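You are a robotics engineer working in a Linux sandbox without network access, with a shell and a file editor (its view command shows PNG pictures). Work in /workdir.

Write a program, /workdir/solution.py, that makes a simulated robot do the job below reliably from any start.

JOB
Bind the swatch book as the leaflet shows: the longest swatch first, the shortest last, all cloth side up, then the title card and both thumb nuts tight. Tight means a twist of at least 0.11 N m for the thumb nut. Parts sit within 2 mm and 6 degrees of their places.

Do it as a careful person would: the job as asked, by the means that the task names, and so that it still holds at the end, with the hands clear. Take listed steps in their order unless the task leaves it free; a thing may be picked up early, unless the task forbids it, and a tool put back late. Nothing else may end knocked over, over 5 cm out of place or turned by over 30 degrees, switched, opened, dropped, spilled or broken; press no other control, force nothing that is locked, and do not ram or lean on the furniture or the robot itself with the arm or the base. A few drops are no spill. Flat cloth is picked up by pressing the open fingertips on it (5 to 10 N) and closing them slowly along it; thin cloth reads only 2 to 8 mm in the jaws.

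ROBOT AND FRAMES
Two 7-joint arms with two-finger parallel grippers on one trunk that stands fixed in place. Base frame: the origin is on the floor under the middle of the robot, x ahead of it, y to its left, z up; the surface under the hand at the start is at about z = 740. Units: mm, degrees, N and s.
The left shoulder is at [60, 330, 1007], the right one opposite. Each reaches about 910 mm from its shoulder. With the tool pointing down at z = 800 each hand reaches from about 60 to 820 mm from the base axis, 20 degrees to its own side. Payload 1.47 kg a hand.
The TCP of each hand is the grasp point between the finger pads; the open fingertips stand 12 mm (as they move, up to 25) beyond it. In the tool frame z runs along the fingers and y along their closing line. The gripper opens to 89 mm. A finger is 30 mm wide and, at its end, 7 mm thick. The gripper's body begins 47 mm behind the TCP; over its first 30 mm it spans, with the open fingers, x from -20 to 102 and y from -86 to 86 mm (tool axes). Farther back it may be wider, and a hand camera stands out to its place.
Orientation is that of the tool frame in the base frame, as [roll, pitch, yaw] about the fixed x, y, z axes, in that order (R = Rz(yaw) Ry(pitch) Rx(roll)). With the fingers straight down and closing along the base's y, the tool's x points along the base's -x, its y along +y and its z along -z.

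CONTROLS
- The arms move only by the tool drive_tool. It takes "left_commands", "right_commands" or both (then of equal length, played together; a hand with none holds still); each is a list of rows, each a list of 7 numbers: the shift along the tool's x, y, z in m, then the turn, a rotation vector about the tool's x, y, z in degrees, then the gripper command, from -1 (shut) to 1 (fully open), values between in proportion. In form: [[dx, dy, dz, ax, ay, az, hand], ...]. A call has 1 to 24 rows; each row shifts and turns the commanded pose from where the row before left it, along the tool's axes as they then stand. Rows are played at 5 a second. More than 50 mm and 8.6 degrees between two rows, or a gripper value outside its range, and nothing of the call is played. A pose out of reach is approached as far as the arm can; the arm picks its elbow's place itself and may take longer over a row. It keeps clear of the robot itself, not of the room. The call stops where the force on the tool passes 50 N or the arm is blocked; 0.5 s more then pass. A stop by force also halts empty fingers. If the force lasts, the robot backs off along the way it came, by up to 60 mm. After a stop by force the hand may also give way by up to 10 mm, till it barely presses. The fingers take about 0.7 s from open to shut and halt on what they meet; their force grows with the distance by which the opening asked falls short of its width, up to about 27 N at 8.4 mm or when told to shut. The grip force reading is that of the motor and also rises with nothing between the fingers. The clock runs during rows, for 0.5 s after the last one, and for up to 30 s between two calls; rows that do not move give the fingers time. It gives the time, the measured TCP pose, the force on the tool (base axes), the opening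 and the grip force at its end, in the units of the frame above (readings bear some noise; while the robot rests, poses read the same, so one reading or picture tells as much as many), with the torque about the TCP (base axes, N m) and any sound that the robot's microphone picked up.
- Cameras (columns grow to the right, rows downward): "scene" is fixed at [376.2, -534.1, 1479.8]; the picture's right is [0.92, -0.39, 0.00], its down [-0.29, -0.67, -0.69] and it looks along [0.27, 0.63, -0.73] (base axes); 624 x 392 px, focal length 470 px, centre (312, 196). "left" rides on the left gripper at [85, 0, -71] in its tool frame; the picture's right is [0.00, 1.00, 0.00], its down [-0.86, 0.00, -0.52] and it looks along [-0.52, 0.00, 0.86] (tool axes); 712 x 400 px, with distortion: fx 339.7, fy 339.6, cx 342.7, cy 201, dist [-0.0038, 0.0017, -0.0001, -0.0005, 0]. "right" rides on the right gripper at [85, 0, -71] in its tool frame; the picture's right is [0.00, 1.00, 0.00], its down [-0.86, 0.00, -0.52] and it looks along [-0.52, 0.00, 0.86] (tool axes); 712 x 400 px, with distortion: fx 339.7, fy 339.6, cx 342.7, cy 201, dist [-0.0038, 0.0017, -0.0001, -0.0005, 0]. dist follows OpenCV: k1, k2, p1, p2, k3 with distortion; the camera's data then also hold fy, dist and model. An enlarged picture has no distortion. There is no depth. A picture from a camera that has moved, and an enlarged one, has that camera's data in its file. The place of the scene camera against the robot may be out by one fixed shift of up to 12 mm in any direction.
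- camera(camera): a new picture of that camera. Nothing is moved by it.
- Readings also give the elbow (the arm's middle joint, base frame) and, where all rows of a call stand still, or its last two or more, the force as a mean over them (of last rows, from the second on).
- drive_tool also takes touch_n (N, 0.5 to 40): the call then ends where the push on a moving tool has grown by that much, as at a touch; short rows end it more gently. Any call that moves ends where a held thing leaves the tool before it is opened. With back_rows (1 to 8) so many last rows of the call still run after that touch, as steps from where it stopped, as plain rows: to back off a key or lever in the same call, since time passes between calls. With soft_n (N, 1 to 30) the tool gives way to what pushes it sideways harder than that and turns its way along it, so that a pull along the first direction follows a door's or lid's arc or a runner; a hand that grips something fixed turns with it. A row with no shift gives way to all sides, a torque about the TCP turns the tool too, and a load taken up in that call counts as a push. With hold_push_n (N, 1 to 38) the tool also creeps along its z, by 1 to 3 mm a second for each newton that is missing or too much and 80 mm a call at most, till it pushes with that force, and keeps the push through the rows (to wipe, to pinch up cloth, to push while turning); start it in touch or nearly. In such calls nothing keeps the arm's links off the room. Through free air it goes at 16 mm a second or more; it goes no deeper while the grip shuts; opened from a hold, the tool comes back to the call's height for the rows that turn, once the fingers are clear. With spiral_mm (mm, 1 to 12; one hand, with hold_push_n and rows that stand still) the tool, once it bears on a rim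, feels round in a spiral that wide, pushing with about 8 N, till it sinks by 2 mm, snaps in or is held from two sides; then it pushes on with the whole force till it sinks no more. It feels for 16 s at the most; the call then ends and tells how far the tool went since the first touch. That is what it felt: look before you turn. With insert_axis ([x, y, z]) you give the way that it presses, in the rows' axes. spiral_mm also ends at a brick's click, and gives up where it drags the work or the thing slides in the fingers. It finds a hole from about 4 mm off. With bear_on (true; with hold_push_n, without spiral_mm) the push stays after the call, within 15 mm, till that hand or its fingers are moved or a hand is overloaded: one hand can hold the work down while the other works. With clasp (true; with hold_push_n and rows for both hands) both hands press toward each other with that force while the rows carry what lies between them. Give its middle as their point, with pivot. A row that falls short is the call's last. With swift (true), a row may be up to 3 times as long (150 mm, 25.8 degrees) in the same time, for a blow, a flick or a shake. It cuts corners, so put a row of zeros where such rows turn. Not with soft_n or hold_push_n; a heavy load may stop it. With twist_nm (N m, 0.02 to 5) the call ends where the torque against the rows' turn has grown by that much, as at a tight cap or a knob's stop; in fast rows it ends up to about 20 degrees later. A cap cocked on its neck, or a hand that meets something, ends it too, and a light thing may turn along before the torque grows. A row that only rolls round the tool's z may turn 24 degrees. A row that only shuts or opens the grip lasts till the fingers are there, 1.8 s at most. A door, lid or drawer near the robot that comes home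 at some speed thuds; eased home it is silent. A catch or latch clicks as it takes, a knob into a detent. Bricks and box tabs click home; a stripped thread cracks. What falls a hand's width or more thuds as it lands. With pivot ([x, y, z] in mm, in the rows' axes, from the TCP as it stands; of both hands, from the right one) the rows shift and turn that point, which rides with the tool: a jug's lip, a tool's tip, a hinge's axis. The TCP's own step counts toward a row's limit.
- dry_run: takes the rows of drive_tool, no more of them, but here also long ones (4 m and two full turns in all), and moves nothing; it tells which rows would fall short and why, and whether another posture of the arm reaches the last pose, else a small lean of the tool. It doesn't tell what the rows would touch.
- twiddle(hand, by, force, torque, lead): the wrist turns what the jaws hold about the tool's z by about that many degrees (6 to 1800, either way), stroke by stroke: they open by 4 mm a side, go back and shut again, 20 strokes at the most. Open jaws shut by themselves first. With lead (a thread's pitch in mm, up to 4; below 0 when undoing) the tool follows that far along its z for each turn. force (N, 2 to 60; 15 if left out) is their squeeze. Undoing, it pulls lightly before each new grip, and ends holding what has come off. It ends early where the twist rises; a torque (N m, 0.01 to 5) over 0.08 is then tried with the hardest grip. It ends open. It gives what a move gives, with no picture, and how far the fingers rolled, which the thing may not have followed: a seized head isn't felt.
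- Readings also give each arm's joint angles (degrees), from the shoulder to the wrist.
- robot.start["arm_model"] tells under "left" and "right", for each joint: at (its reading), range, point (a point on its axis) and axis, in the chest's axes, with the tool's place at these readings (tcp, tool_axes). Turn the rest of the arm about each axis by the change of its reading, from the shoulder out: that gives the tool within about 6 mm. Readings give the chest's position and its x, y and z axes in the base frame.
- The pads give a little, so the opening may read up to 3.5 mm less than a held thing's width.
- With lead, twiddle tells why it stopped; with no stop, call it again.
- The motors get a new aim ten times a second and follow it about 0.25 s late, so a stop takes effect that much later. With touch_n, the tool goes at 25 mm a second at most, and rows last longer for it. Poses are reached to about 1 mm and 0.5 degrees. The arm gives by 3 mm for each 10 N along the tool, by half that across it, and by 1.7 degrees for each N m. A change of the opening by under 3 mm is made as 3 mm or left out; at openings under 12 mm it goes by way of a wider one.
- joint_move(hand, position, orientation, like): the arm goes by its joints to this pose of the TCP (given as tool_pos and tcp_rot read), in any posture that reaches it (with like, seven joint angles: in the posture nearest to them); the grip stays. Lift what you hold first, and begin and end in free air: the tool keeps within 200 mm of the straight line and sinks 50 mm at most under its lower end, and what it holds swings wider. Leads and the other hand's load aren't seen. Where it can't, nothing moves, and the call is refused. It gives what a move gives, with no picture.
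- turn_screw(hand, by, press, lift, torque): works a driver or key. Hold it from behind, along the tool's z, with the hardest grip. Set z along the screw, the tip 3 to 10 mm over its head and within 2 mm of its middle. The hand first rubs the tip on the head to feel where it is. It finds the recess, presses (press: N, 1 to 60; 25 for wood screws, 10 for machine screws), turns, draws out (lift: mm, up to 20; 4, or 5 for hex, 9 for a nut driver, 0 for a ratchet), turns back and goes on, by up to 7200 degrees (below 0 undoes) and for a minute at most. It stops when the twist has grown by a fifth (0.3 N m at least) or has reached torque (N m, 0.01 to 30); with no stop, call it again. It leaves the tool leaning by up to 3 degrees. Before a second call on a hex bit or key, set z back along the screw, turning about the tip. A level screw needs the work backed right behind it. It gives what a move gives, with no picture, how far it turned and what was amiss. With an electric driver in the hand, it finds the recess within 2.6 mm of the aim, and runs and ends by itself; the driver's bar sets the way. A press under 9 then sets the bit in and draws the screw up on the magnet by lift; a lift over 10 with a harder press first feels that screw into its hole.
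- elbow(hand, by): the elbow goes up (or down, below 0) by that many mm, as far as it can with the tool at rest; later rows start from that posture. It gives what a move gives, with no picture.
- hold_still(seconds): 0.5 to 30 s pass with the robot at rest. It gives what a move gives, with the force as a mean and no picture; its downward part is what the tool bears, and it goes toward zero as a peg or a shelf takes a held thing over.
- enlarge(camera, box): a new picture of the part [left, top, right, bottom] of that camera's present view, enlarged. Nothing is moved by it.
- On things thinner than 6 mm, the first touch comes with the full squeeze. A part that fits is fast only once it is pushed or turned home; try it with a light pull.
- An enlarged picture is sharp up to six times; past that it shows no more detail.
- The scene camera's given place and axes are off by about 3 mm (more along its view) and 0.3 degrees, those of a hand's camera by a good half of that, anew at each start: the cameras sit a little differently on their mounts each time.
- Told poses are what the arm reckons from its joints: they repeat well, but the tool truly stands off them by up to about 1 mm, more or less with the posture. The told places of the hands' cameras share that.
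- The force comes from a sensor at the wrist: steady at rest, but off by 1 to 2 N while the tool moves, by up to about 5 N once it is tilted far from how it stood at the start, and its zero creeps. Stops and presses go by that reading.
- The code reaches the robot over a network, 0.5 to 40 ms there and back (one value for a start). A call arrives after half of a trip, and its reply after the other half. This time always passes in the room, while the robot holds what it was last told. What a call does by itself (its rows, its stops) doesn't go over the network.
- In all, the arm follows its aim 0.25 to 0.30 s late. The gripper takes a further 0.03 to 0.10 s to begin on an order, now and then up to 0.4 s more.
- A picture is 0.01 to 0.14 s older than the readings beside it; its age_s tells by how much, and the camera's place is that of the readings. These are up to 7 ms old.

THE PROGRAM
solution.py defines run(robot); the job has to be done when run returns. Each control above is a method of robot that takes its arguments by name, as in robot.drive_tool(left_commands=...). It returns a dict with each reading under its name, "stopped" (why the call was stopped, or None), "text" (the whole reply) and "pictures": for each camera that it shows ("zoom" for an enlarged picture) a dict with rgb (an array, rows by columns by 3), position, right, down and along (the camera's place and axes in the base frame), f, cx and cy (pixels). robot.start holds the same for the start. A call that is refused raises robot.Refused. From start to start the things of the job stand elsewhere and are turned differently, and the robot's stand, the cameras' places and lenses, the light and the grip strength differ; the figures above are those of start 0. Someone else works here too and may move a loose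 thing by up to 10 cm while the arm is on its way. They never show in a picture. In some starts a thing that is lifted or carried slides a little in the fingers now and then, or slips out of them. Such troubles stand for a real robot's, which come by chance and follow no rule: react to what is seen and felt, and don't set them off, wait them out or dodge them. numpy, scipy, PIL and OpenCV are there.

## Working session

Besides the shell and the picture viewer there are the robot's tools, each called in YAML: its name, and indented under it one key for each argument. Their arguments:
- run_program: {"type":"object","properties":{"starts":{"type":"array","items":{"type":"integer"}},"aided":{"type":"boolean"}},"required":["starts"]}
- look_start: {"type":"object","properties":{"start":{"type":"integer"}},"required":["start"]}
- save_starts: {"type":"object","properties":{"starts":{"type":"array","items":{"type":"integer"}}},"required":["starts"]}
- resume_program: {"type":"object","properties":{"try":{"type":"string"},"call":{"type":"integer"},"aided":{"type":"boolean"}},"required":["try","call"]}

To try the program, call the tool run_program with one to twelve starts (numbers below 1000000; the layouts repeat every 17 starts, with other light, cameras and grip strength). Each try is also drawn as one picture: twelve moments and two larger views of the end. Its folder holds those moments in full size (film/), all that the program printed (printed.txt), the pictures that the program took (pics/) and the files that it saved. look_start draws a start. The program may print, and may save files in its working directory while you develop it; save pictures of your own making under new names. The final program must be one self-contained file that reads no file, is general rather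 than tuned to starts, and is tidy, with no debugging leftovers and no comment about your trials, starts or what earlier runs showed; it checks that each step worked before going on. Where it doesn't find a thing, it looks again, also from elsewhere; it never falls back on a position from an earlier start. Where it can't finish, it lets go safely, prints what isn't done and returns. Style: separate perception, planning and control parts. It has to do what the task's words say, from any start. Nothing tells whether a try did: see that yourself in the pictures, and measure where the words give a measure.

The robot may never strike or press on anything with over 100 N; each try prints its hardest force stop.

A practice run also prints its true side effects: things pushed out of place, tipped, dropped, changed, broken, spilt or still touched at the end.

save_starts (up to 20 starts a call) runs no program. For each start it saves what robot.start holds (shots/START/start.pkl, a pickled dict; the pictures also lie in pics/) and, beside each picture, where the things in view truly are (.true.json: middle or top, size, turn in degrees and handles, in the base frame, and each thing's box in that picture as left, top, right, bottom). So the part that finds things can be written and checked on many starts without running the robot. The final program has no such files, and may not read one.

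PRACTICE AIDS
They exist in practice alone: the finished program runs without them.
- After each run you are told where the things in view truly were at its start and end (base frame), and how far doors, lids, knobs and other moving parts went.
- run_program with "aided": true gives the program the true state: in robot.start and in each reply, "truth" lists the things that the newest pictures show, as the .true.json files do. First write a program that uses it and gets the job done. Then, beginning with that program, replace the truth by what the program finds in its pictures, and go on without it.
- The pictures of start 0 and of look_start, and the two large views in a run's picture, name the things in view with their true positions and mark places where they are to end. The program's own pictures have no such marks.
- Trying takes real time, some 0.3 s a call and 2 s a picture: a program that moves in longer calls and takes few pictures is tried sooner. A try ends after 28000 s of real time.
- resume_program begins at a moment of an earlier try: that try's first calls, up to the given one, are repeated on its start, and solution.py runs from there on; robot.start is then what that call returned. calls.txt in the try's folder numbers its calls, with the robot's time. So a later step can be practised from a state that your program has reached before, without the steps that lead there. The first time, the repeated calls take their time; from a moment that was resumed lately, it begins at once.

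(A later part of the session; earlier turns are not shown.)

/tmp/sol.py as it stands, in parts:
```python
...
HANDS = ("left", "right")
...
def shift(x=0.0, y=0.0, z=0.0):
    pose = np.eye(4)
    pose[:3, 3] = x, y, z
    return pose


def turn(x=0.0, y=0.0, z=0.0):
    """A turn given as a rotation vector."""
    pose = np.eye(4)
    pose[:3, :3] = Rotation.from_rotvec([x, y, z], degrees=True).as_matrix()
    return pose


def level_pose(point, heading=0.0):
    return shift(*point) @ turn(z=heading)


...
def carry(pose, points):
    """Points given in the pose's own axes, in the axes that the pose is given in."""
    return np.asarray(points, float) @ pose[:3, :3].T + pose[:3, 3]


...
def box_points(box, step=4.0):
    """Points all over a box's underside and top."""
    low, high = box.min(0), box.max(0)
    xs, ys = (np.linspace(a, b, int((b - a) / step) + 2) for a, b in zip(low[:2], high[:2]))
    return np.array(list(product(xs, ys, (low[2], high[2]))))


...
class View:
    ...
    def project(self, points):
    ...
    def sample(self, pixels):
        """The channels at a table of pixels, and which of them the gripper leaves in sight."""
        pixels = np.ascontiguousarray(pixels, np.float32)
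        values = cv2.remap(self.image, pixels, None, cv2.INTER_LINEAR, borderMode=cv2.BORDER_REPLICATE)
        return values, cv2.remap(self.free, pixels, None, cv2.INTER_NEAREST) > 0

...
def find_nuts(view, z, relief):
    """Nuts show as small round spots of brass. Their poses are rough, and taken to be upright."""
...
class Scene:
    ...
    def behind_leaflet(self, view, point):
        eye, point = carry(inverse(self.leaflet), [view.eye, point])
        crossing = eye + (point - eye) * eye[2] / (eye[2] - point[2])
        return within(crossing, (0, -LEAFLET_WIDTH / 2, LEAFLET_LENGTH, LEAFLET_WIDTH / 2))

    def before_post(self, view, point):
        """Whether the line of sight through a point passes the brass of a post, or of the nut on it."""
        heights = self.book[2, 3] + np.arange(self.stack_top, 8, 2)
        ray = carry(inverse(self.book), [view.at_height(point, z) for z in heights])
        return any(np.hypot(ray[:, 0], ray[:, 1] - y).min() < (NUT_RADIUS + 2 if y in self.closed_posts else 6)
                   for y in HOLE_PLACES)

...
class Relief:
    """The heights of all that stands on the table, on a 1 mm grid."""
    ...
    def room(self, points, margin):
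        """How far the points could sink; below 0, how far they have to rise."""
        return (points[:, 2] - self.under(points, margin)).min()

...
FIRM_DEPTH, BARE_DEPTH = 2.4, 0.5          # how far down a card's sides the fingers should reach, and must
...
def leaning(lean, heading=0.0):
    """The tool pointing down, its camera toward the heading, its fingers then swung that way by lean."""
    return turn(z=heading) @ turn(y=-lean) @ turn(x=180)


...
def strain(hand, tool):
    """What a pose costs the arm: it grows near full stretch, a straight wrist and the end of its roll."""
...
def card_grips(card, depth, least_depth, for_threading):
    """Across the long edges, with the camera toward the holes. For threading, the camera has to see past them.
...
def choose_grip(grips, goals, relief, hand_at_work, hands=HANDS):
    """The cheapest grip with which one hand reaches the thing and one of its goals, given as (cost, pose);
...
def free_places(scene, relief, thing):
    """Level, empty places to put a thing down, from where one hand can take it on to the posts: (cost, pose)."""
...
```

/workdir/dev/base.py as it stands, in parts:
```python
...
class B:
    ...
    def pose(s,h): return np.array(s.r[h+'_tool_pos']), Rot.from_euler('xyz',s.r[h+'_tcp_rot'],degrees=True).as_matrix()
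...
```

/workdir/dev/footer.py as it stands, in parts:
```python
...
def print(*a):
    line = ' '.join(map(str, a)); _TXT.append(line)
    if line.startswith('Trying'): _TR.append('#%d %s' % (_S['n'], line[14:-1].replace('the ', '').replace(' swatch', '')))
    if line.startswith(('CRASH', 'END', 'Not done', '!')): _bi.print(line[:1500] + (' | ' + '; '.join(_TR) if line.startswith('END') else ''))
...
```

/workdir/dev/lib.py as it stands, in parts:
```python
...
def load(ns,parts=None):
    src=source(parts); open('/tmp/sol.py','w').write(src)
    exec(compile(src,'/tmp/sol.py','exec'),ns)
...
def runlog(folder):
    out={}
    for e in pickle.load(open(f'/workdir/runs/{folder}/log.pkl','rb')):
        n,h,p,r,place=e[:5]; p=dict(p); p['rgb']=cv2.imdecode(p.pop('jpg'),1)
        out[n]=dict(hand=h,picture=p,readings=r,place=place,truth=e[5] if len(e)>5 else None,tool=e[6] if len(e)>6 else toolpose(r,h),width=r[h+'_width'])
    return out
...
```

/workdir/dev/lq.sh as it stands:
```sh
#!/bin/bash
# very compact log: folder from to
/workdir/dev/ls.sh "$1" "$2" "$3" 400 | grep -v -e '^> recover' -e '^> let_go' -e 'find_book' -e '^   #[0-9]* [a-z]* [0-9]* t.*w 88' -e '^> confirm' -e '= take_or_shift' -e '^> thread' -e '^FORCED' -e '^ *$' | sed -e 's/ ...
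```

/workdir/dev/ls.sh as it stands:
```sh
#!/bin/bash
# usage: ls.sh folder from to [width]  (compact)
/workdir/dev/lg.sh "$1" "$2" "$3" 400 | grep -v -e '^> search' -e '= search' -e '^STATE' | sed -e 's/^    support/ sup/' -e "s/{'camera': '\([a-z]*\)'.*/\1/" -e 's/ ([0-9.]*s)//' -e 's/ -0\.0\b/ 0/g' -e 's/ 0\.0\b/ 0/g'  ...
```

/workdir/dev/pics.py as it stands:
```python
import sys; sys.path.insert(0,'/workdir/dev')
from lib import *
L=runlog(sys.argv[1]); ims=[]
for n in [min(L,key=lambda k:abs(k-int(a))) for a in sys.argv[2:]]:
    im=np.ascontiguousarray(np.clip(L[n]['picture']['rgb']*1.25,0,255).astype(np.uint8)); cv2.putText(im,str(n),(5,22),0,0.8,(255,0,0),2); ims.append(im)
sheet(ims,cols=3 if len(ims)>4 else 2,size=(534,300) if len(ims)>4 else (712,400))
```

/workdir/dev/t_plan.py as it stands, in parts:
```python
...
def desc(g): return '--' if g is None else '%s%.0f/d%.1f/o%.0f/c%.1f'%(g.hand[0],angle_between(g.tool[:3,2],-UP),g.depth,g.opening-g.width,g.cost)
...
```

View /workdir/pics/m.png

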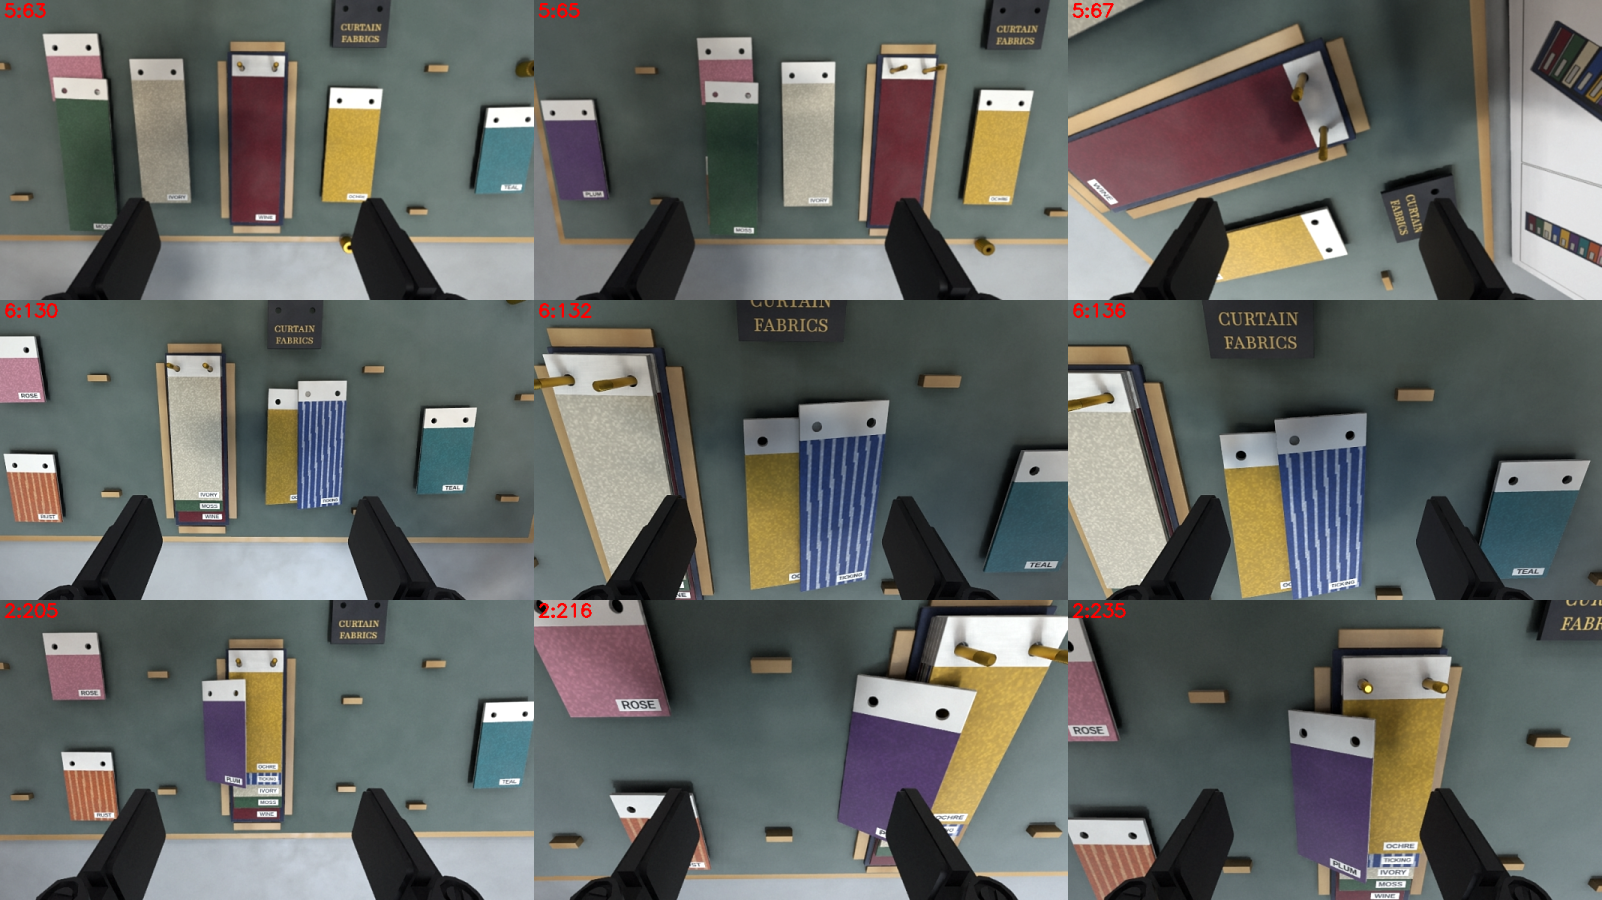

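```bash
cd /workdir && cat >> dev/lib.py <<'E'
def scene_at(ns,folder,n):
    S=pickle.load(open(f'/workdir/runs/{folder}/states.pkl','rb')); n=max(k for k in S if k<=n)
    def rich(o):
        if isinstance(o,tuple) and len(o)==2 and o[0] in ('Card','Nut'): return ns[o[0]](**o[1])
        return [rich(a) for a in o] if isinstance(o,list) else o
    sc=ns['Scene'](); vars(sc).update({k:rich(v) for k,v in S[n]['scene'].items()}); return sc
def view_at(ns,L,n):
    e=L[n]; return ns['View'](e['picture'],e['tool'],e['place'],e['width'])
E
cat > /tmp/d.py <<'E'
import sys; sys.path.insert(0,'/workdir/dev')
from t_plan import *
sc=scene_at(globals(),'022_start6',124); card=sc.cards[0]; card.pose=level_pose((637.6,-60.4,756.2),1.3)@turn(x=8.9); sc.cards[1].sharpness=0
r=Relief(sc,(card,),berth=1.5); fp=free_places(sc,r,card); print(len(fp),[(round(c,1),p[:2,3].round()) for c,p in fp])
print(desc(choose_grip(card_grips(card,9,FIRM_DEPTH,False),None,r,'left')))
print([ (h,l,strain(h,card.home@shift(-20,0,20)@leaning(l)),strain(h,sc.book@shift(-20,0,20)@leaning(l))) for h in HANDS for l in (0,15,30)])
outline = box_points(card.box, 6) * (1, 1.3, 0); print(r.room(carry(card.home,outline),3),[n.pose[:3,3] for n in sc.nuts],card.home[:3,3])
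# nuts: interior brassiness
for f in ('022_start5','022_start13','020_start1','019_start0'):
    L=runlog(f); sc=scene_at(globals(),f,0 if 0 else 40); out=[]
    for n in sorted(L):
        if L[n]['picture']['f']>400: continue
        v=view_at(globals(),L,n)
        if v.eye[2]>1100: continue
        for nut in find_nuts(v,756,Relief(sc,sc.nuts,False)):
            p=nut.pose[:3,3]
            if sc.behind_leaflet(v,p) or sc.before_post(v,p): continue
            pts=p+np.array([[a,b] for a in np.linspace(-6,6,9) for b in np.linspace(-6,6,9) if 3.5<np.hypot(a,b)<6.3])@v.axes[:2]
            b=v.sample(v.project(pts)[None])[0][0,:,3]
            s=np.sqrt(nut.sharpness*((v.eye-p)@(v.eye-p))/(v.eye-p)[2])
            out.append('%d(%.0f,%.0f) s%.2f b%.2f/%.2f'%(n,p[0],p[1],s,np.percentile(b,20),np.median(b)))
    print(f,' '.join(out[:40]))
E
python /tmp/d.py
```

```text
0 []
l0/d2.8/o14/c7.8
[('left', 0, inf, 0.0), ('left', 15, inf, 0.0), ('left', 30, inf, inf), ('right', 0, 0.0, inf), ('right', 15, np.float64(1.8458008011474984), 0.0), ('right', 30, inf, np.float64(0.7382655467293832))]
-3.999976266247245 [array([ 741.39, -263.12,  755.36]), array([ 663.75, -329.25,  755.36])] [ 638.69 -295.98  759.86]
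022_start5 6(664,-19) s0.76 b0.49/0.53 6(449,168) s0.85 b0.34/0.49 10(666,-19) s0.67 b0.48/0.53 10(451,167) s0.81 b0.42/0.55 16(666,-19) s0.88 b0.43/0.48 18(665,-18) s0.71 b0.50/0.52 20(666,-19) s0.83 b0.45/0.52 20(451,167) s0.86 b0.20/0.41 22(450,166) s0.85 b0.50/0.54 24(666,-18) s0.85 b0.50/0.53 50(450,166) s0.91 b0.49/0.53 63(666,-20) s0.59 b0.49/0.53 63(450,166) s0.53 b0.33/0.42 65(449,166) s0.94 b0.49/0.54 73(666,-19) s0.48 b0.53/0.57 77(666,-19) s0.50 b0.51/0.56 81(666,-19) s0.48 b0.51/0.56 85(666,-20) s0.53 b0.51/0.56 89(666,-19) s0.48 b0.52/0.56 93(666,-19) s0.48 b0.52/0.56 101(666,-19) s0.52 b0.51/0.56
022_start13 16(584,-323) s0.88 b0.44/0.51 16(851,-105) s0.86 b0.43/0.48 18(584,-323) s0.90 b0.42/0.48 38(532,52) s0.48 b0.02/0.32 48(523,88) s0.46 b0.42/0.43 50(523,87) s0.45 b0.42/0.43 75(520,88) s0.45 b0.45/0.46 88(534,94) s0.47 b0.44/0.46 272(584,-323) s0.70 b0.43/0.49
020_start1 6(716,-57) s0.76 b0.43/0.55 10(717,-58) s0.74 b0.45/0.52 14(717,-58) s0.79 b0.49/0.58 16(717,-59) s0.83 b0.51/0.53 16(801,-170) s0.83 b0.49/0.51 18(717,-58) s0.83 b0.50/0.52 24(717,-58) s0.91 b0.54/0.56 159(717,-58) s0.85 b0.48/0.55 179(717,-59) s0.76 b0.53/0.56 179(801,-170) s0.77 b0.45/0.52 189(655,-14) s0.95 b0.21/0.41 206(800,-172) s0.86 b0.51/0.57 215(873,-155) s0.72 b0.49/0.51 217(874,-155) s0.69 b0.54/0.56 227(615,-88) s0.98 b0.26/0.41
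019_start0 10(751,-122) s0.82 b0.50/0.54 10(766,-21) s0.69 b0.50/0.53 14(766,-21) s0.86 b0.51/0.54 16(751,-121) s0.69 b0.51/0.53 16(766,-21) s0.78 b0.52/0.53 18(765,-21) s0.83 b0.48/0.52 18(750,-122) s0.85 b0.49/0.51 22(751,-122) s0.90 b0.52/0.53 22(766,-21) s0.81 b0.52/0.53 26(751,-122) s0.84 b0.49/0.52 28(751,-122) s0.66 b0.53/0.55 28(766,-22) s0.66 b0.53/0.54 50(751,-122) s0.83 b0.49/0.55 50(766,-21) s0.71 b0.50/0.53 52(766,-21) s0.80 b0.49/0.52 88(751,-122) s0.83 b0.49/0.53 88(766,-21) s0.66 b0.51/0.52 90(751,-122) s0.81 b0.49/0.53 90(766,-21) s0.68 b0.50/0.53 220(750,-123) s0.79 b0.51/0.55 220(765,-22) s0.60 b0.53/0.55 243(750,-122) s0.75 b0.32/0.50 243(764,-21) s0.73 b0.48/0.53 253(750,-121) s0.84 b0.35/0.54 253(643,-40) s0.89 b0.21/0.31 261(750,-121) s0.82 b0.50/0.54 261(681,59) s0.79 b0.54/0.55 264(690,45) s0.59 b0.52/0.58 264(750,-123) s0.85 b0.47/0.51 274(684,53) s0.54 b0.52/0.55 274(644,-41) s0.88 b0.15/0.24 293(683,50) s0.47 b0.45/0.50 305(632,39) s0.54 b0.41/0.52 315(635,40) s0.56 b0.31/0.47
```

```bash
cd /workdir && dev/lq.sh 022_start2 68 90 170; echo; dev/lq.sh 022_start13 180 262 170 | grep -v -e '^#[0-9]* . [0-9]* .*w \(0\|7[12]\)' | head -90
```

```text
#68 L 2 [631.3 134.3 821.7] [178.2 -6.1 -0.1] F [0.0 0.1 0.3] w 72.0  
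#69 pic   = loc 3 -> <664.6 133.5 758.8|-0.1 0.6 0.3> sup 1.00
> bind Card(166 <659.2 244.9 759.9|0.0 0 0.8>)
> take Card(166
#71 pic   = loc 9 -> <659.0 244.7 759.6|0.3 0 0.7> sup 1.00
  = settled <659.1 244.7 759.9|0.0 0 0.7>
> pick Grip(left tool<625.7 244.3 773.8|180.0 -6.0 0.7> d9.0 o72 c0.4 goal<649.3 134.3 790.4|0.0 0 0.2>)
#72 L 3 [625.7 244.5 786.3] [-180.0 -5.9 0.5] F [-0.2 0.1 0.3] w 72.0  
#73 L feel6 [626.2 243.9 773.1] [180.0 -5.9 1.0] F [0.0 0.2 0.3] w 72.0  
#74 L 2 [625.7 244.5 774.3] [180.0 -6.1 1.0] F [-0.9 -0.6 3.4] w 58.0  
#75 L 2 [627.0 243.6 784.2] [180.0 -6.0 0.9] F [-0.3 -0.7 1.9] w 47.2  
#76 L 2 [626.1 244.8 789.4] [-180.0 -5.9 0.8] F [-0.1 -0.1 0.3] w 0 STOP row 2 (left hand): the held thing left the tool
Trying again: the jaws missed the 166 mm swatch.
#77 L 2 [626.2 245.1 789.3] [-180.0 -5.9 0.9] F [-0.2 0 0.3] w 71.6  
#78 L 2 [626.5 244.8 830.1] [-180.0 -6.0 0.8] F [-0.1 -0.1 0.1] w 71.6  
#80 pic   = loc 5 -> <665.6 135.1 790.3|-0.0 -0.1 0.2> sup 1.00
> bind Card(166 <659.3 245.2 775.0|0.0 0.1 0.8>)
#82 pic > take Card(166
#84 pic   = loc 9 -> <655.3 273.4 756.6|-8.8 1.5 9.3> sup 1.00
  = settled <655.3 273.4 756.7|-8.8 1.4 9.3>
> pick Grip(left tool<610.7 267.2 774.3|176.2 -4.6 9.7> d3.8 o72 c8.2 goal<649.3 134.3 790.4|0.0 0 0.2>)
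#85 L 3 [610.7 267.9 781.6] [176.1 -4.7 9.4] F [-0.3 -0.2 0.6] w 71.6  
#86 L feel6 [610.9 266.3 771.0] [176.2 -4.7 9.9] F [0.7 -0.5 2.6] w 72.0  
#87 L 2 [611.6 269.1 773.3] [176.6 -4.6 9.9] F [-2.1 1.9 8.3] w 58.0  
#88 L 2 [610.5 267.2 777.3] [176.2 -4.7 9.8] F [-0.2 0 0.2] w 58.0  
#89 L 9 [591.7 132.1 818.6] [-175.0 -5.8 -0.1] F [-0.3 -0.1 0.5] w 69.6  
#90 L 2 [591.8 132.4 818.6] [-175.0 -5.8 -0.1] F [-0.3 -0.1 0.3] w 0  
Trying again: DROP 166.

Trying again: DROP 166.
#184 pic   = loc 5 -> None sup 0.69
  = loc 2 -> <665.0 183.8 789.2|0.0 0 -0.1> sup 0.70
> bind Card(166 <628.9 183.5 780.8|0.1 -0.2 0.2>)
#186 pic > take Card(166
#188 pic   = loc 9 -> <629.8 230.2 757.4|-11.4 -0.3 -1.4> sup 1.00
  = settled <629.6 230.2 756.8|-11.8 0 -1.5>
  = choose_drag Card(166 <629.6 230.2 756.8|-11.8 0 -1.5>) L [] -> [left <560.6 231.7 781.3|180.0 0 0> <593.6 230.2 757.2|-10.5 -0.4 -1.4>]
> drag Card(166 <629.6 230.2 756.8|-11.8 0 -1.5>) L <560.6 231.7 781.3|180.0 0 0> <593.6 230.2 757.2|-10.5 -0.4 -1.4>
#192 L feel3 [561.0 231.6 782.4] [-179.8 0.1 0.1] F [-0.1 0.1 0.7] w 0 STOP row 4 
#193 L {'hold_push_n': 6.0} [528.4 232.2 781.6] [-179.9 -0.5 0.2] F [3.5 0.9 5.7] w 0  
> take Card(166
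#197 pic   = loc 9 -> None sup 0.52
Trying again: the 166 mm swatch is no longer where it was.
#199 pic   = loc 5 -> None sup 0.68
  = loc 2 -> <665.3 183.6 789.4|0.0 0 0> sup 0.69
> bind Card(166 <628.1 229.5 756.2|-8.0 -0.1 -1.7>)
> take Card(166
#201 pic   = loc 9 -> <628.0 230.0 757.0|-11.3 -0.1 -1.4> sup 1.00
  = settled <628.0 230.0 756.8|-11.8 0 -1.5>
  = choose_drag Card(166 <628.0 230.0 756.8|-11.8 0 -1.5>) L [.] -> [left <559.0 231.4 781.3|180.0 0 0> <596.8 247.7 753.8|-5.7 0 -1.5>]
> drag Card(166 <628.0 230.0 756.8|-11.8 0 -1.5>) L <559.0 231.4 781.3|180.0 0 0> <596.8 247.7 753.8|-5.7 0 -1.5>
#205 L feel3 [558.8 231.2 782.2] [179.9 0.1 0] F [0.2 0.2 1.0] w 0 STOP row 4 
#206 L {'hold_push_n': 6.0} [529.4 248.2 778.8] [179.8 -0.2 -0.1] F [1.6 -0.8 3.7] w 0  
> take Card(166
#210 pic   = loc 9 -> None sup 0.38
Trying again: the 166 mm swatch is no longer where it was.
#212 pic   = loc 5 -> None sup 0.71
  = loc 2 -> <665.7 183.7 789.0|0.0 0 -0.1> sup 0.71
> bind Card(166 <627.4 229.7 756.8|-6.7 -0.4 -2.0>)
> take Card(166
#214 pic   = loc 9 -> <627.5 230.3 757.1|-11.5 -0.2 -1.4> sup 1.00
  = settled <627.4 230.3 756.8|-11.8 0 -1.4>
  = choose_drag Card(166 <627.4 230.3 756.8|-11.8 0 -1.4>) L [. .] -> [left <558.4 231.7 781.3|180.0 0 0> <604.0 217.1 759.4|-14.3 -0.5 -1.3>]
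> drag Card(166 <627.4 230.3 756.8|-11.8 0 -1.4>) L <558.4 231.7 781.3|180.0 0 0> <604.0 217.1 759.4|-14.3 -0.5 -1.3>
#218 L feel3 [557.9 231.9 782.3] [179.9 0 0] F [-0.1 0.2 1.2] w 0 STOP row 4 
#219 L {'hold_push_n': 6.0} [539.2 220.6 783.6] [-180.0 -0.6 0.2] F [3.8 3.2 6.7] w 0  
> take Card(166
#223 pic   = loc 9 -> None sup 0.37
Trying again: the 166 mm swatch is no longer where it was.
#225 pic   = loc 5 -> None sup 0.70
  = loc 2 -> <665.1 183.7 789.0|0.0 -0.1 0> sup 0.70
> bind Card(166 <625.5 228.9 755.6|-8.3 -1.2 -2.0>)
> take Card(166
#227 pic   = loc 9 -> <625.8 228.9 757.3|-11.4 -0.2 -0.8> sup 1.00
  = settled <625.9 228.9 757.5|-11.4 -0.3 -0.7>
  = choose_drag Card(166 <625.9 228.9 757.5|-11.4 -0.3 -0.7>) L [. . .] -> None
> pick Grip(left tool<573.6 233.7 777.4|168.6 -0.3 -0.7> d0.7 o72 c9.8 goal<659.5 294.3 758.9|0.0 0 0.5>)
#230 L feel6 [573.2 233.0 774.0] [168.7 -0.4 -0.8] F [-1.3 -0.7 2.8] w 72.0  
#231 L 2 [576.0 239.3 781.6] [168.2 -0.2 0.2] F [-6.2 8.0 16.5] w 35.1  
#232 L 2 [576.2 243.7 788.6] [168.7 -0.2 0.6] F [-4.1 12.9 12.6] w 23.7  
#233 L 2 [575.9 243.9 795.5] [169.0 -0.3 0.8] F [-4.2 13.3 12.4] w 18.0  
#234 L 2 [576.0 242.1 804.3] [169.0 -0.3 0.7] F [-4.7 10.4 12.5] w 13.2  
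Trying again: the jaws missed the 166 mm swatch.
#239 pic   = loc 5 -> None sup 0.69
  = loc 2 -> <665.3 183.6 789.4|0.0 0 0> sup 0.68
> bind Card(166 <628.3 238.8 780.1|-11.0 -0.3 0.7>)
#241 pic > take Card(166
#243 pic   = loc 9 -> <628.2 226.6 757.4|-12.5 -0.1 1.0> sup 1.00
  = settled <628.2 226.6 757.4|-12.9 0.2 0.9>
  = choose_drag Card(166 <628.2 226.6 757.4|-12.9 0.2 0.9>) L [. . .] -> None
> pick Grip(left tool<564.4 230.2 777.9|167.1 0.2 0.9> d0.5 o68 c11.2 goal<659.5 294.3 758.9|0.0 0 0.5>)
#245 L 3 [564.3 231.0 780.5] [167.3 0.2 0.8] F [-0.3 -0.2 0.8] w 68.1  
#246 L feel6 [564.2 229.7 775.8] [166.9 0 0.8] F [-0.2 -0.8 1.5] w 68.1  
Trying again: the jaws missed the 166 mm swatch.
#249 L 2 [564.2 229.1 783.8] [167.0 0 1.1] F [-0.4 -0.3 0.7] w 68.1  
#250 L 2 [564.6 229.7 824.4] [167.0 -0.1 1.1] F [-0.5 -0.2 0.7] w 68.1  
#252 pic   = loc 5 -> None sup 0.74
  = loc 2 -> <665.6 183.7 789.0|0.0 0 0.2> sup 0.77
> bind Card(166 <627.8 225.7 761.3|-13.0 0 1.1>)
#254 pic > take Card(166
#256 pic   = loc 9 -> <630.0 198.9 760.5|-0.0 0.2 1.1> sup 1.00
  = settled <630.0 198.9 760.4|-0.0 0 1.1>
> pick Grip(left tool<599.0 198.3 778.8|180.0 0 1.1> d3.0 o72 c6.9 goal<648.9 183.7 789.4|0.0 0 0.1>)
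#258 L feel6 [599.7 197.9 775.9] [179.9 -0.4 1.0] F [0.3 -0.4 1.3] w 72.0  
#259 L 2 [600.0 195.6 779.0] [179.7 -0.4 1.0] F [0.3 -2.6 5.9] w 58.5  
#260 L 2 [598.9 197.6 783.3] [-179.8 -0.2 1.1] F [-0.3 -0.3 -0.1] w 58.5  
#261 L 4 [605.4 184.2 820.0] [179.9 0 0.2] F [-0.4 -0.3 -0.1] w 58.5  
#262 pic   = loc 8 -> <635.6 184.5 801.1|0.6 0 0.7> sup 0.92
  = loc 5 -> <664.5 183.5 789.4|-0.0 0 0.1> sup 1.00
```

```bash
cd /workdir && dev/lq.sh 022_start13 440 469 170; python dev/pics.py 022_start13 48 88 186 197 223 228 242 461 463
```

```text
#441 pic   = loc 5 -> <665.3 183.7 789.3|-0.0 -0.1 0> sup 0.89
> bind Card(52 <679.0 101.9 805.9|0.0 0 0.1>)
#443 pic > take Card(52
#445 pic   = loc 9 -> <724.1 73.8 759.3|-0.3 -1.5 -0.5> sup 1.00
  = settled <724.0 73.8 758.9|0.0 0 -0.5>
> pick Grip(left tool<704.3 74.0 776.0|180.0 -12.0 -0.5> d7.0 o72 c0.3 goal<649.6 184.1 789.4|0.0 0 0.1>)
#446 L 3 [704.9 73.8 786.0] [179.9 -12.1 -0.8] F [-0.2 -0.4 0.4] w 72.0  
#447 L feel6 [704.3 73.7 776.2] [180.0 -12.0 -0.3] F [-0.3 -0.4 0.5] w 72.0  
#448 L 2 [704.1 74.0 776.2] [180.0 -12.0 -0.3] F [-0.3 -0.4 0.2] w 57.9  
#449 L 9 [616.4 184.0 819.3] [-179.6 -11.9 0.1] F [-0.3 -0.4 0.1] w 57.9  
#450 pic   = loc 8 -> <636.3 184.0 802.1|0.6 0.3 0> sup 0.95
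  = loc 5 -> <664.2 183.5 789.4|0.0 0 0> sup 0.99
#451 L 2 [644.6 183.4 819.0] [179.9 -12.1 0.2] F [-0.4 -0.6 0.1] w 57.9  
#452 L 2 [644.3 184.0 813.2] [179.9 -12.1 0.2] F [-0.3 -0.5 0.3] w 57.9  
#453 L feel12 [644.4 183.8 804.6] [179.9 -12.1 0.1] F [-0.2 -0.4 0.2] w 57.9  
#454 pic   = loc 3 -> <664.4 183.7 787.5|-0.8 0.4 0.3> sup 0.88
  = thread  -> True
#455 L 2 [644.4 183.8 804.7] [179.9 -12.1 0.1] F [-0.3 -0.5 0.3] w 72.0  
#456 L 2 [644.5 183.2 844.2] [-180.0 -11.9 0.1] F [-0.4 -0.5 0.1] w 72.0  
#457 pic   = loc 3 -> <665.4 183.2 783.4|-0.0 -0.5 0.1> sup 1.00
> press_home <664.2 183.5 781.4|0.0 0 0>
#458 L 2 [644.7 183.1 844.5] [-180.0 -11.9 0.1] F [-0.4 -0.5 0.1] w 0  
#459 L 3 [672.5 183.9 824.0] [179.8 -9.9 0.1] F [-0.3 -0.3 0.2] w 0  
#460 L feel12 [672.6 183.8 807.3] [179.8 -9.9 0.1] F [-3.4 0.3 6.2] w 0  
#461 L 3 [644.3 183.1 839.8] [-179.7 -12.0 0.1] F [-0.4 -0.4 0.3] w 0  
#462 L 2 [644.8 182.8 844.2] [-179.7 -12.0 0.1] F [-0.4 -0.4 0.1] w 0  
#463 pic   = loc 3 -> <665.6 183.3 784.0|-0.0 -0.3 0> sup 1.00
Trying again: the title card doesn't lie on the stack.
#465 pic   = loc 5 -> <666.6 183.9 789.4|-0.0 0 0> sup 0.93
> bind Card(52 <664.3 183.6 787.4|-0.1 -0.1 -0.2>)
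#467 pic   = loc 3 -> <664.4 183.6 782.1|-0.1 -0.2 0.1> sup 1.00
#468 pic   = loc 3 -> <664.6 183.8 782.0|-0.0 -0.2 0.1> sup 1.00
The book is bound and both nuts are tight.
```

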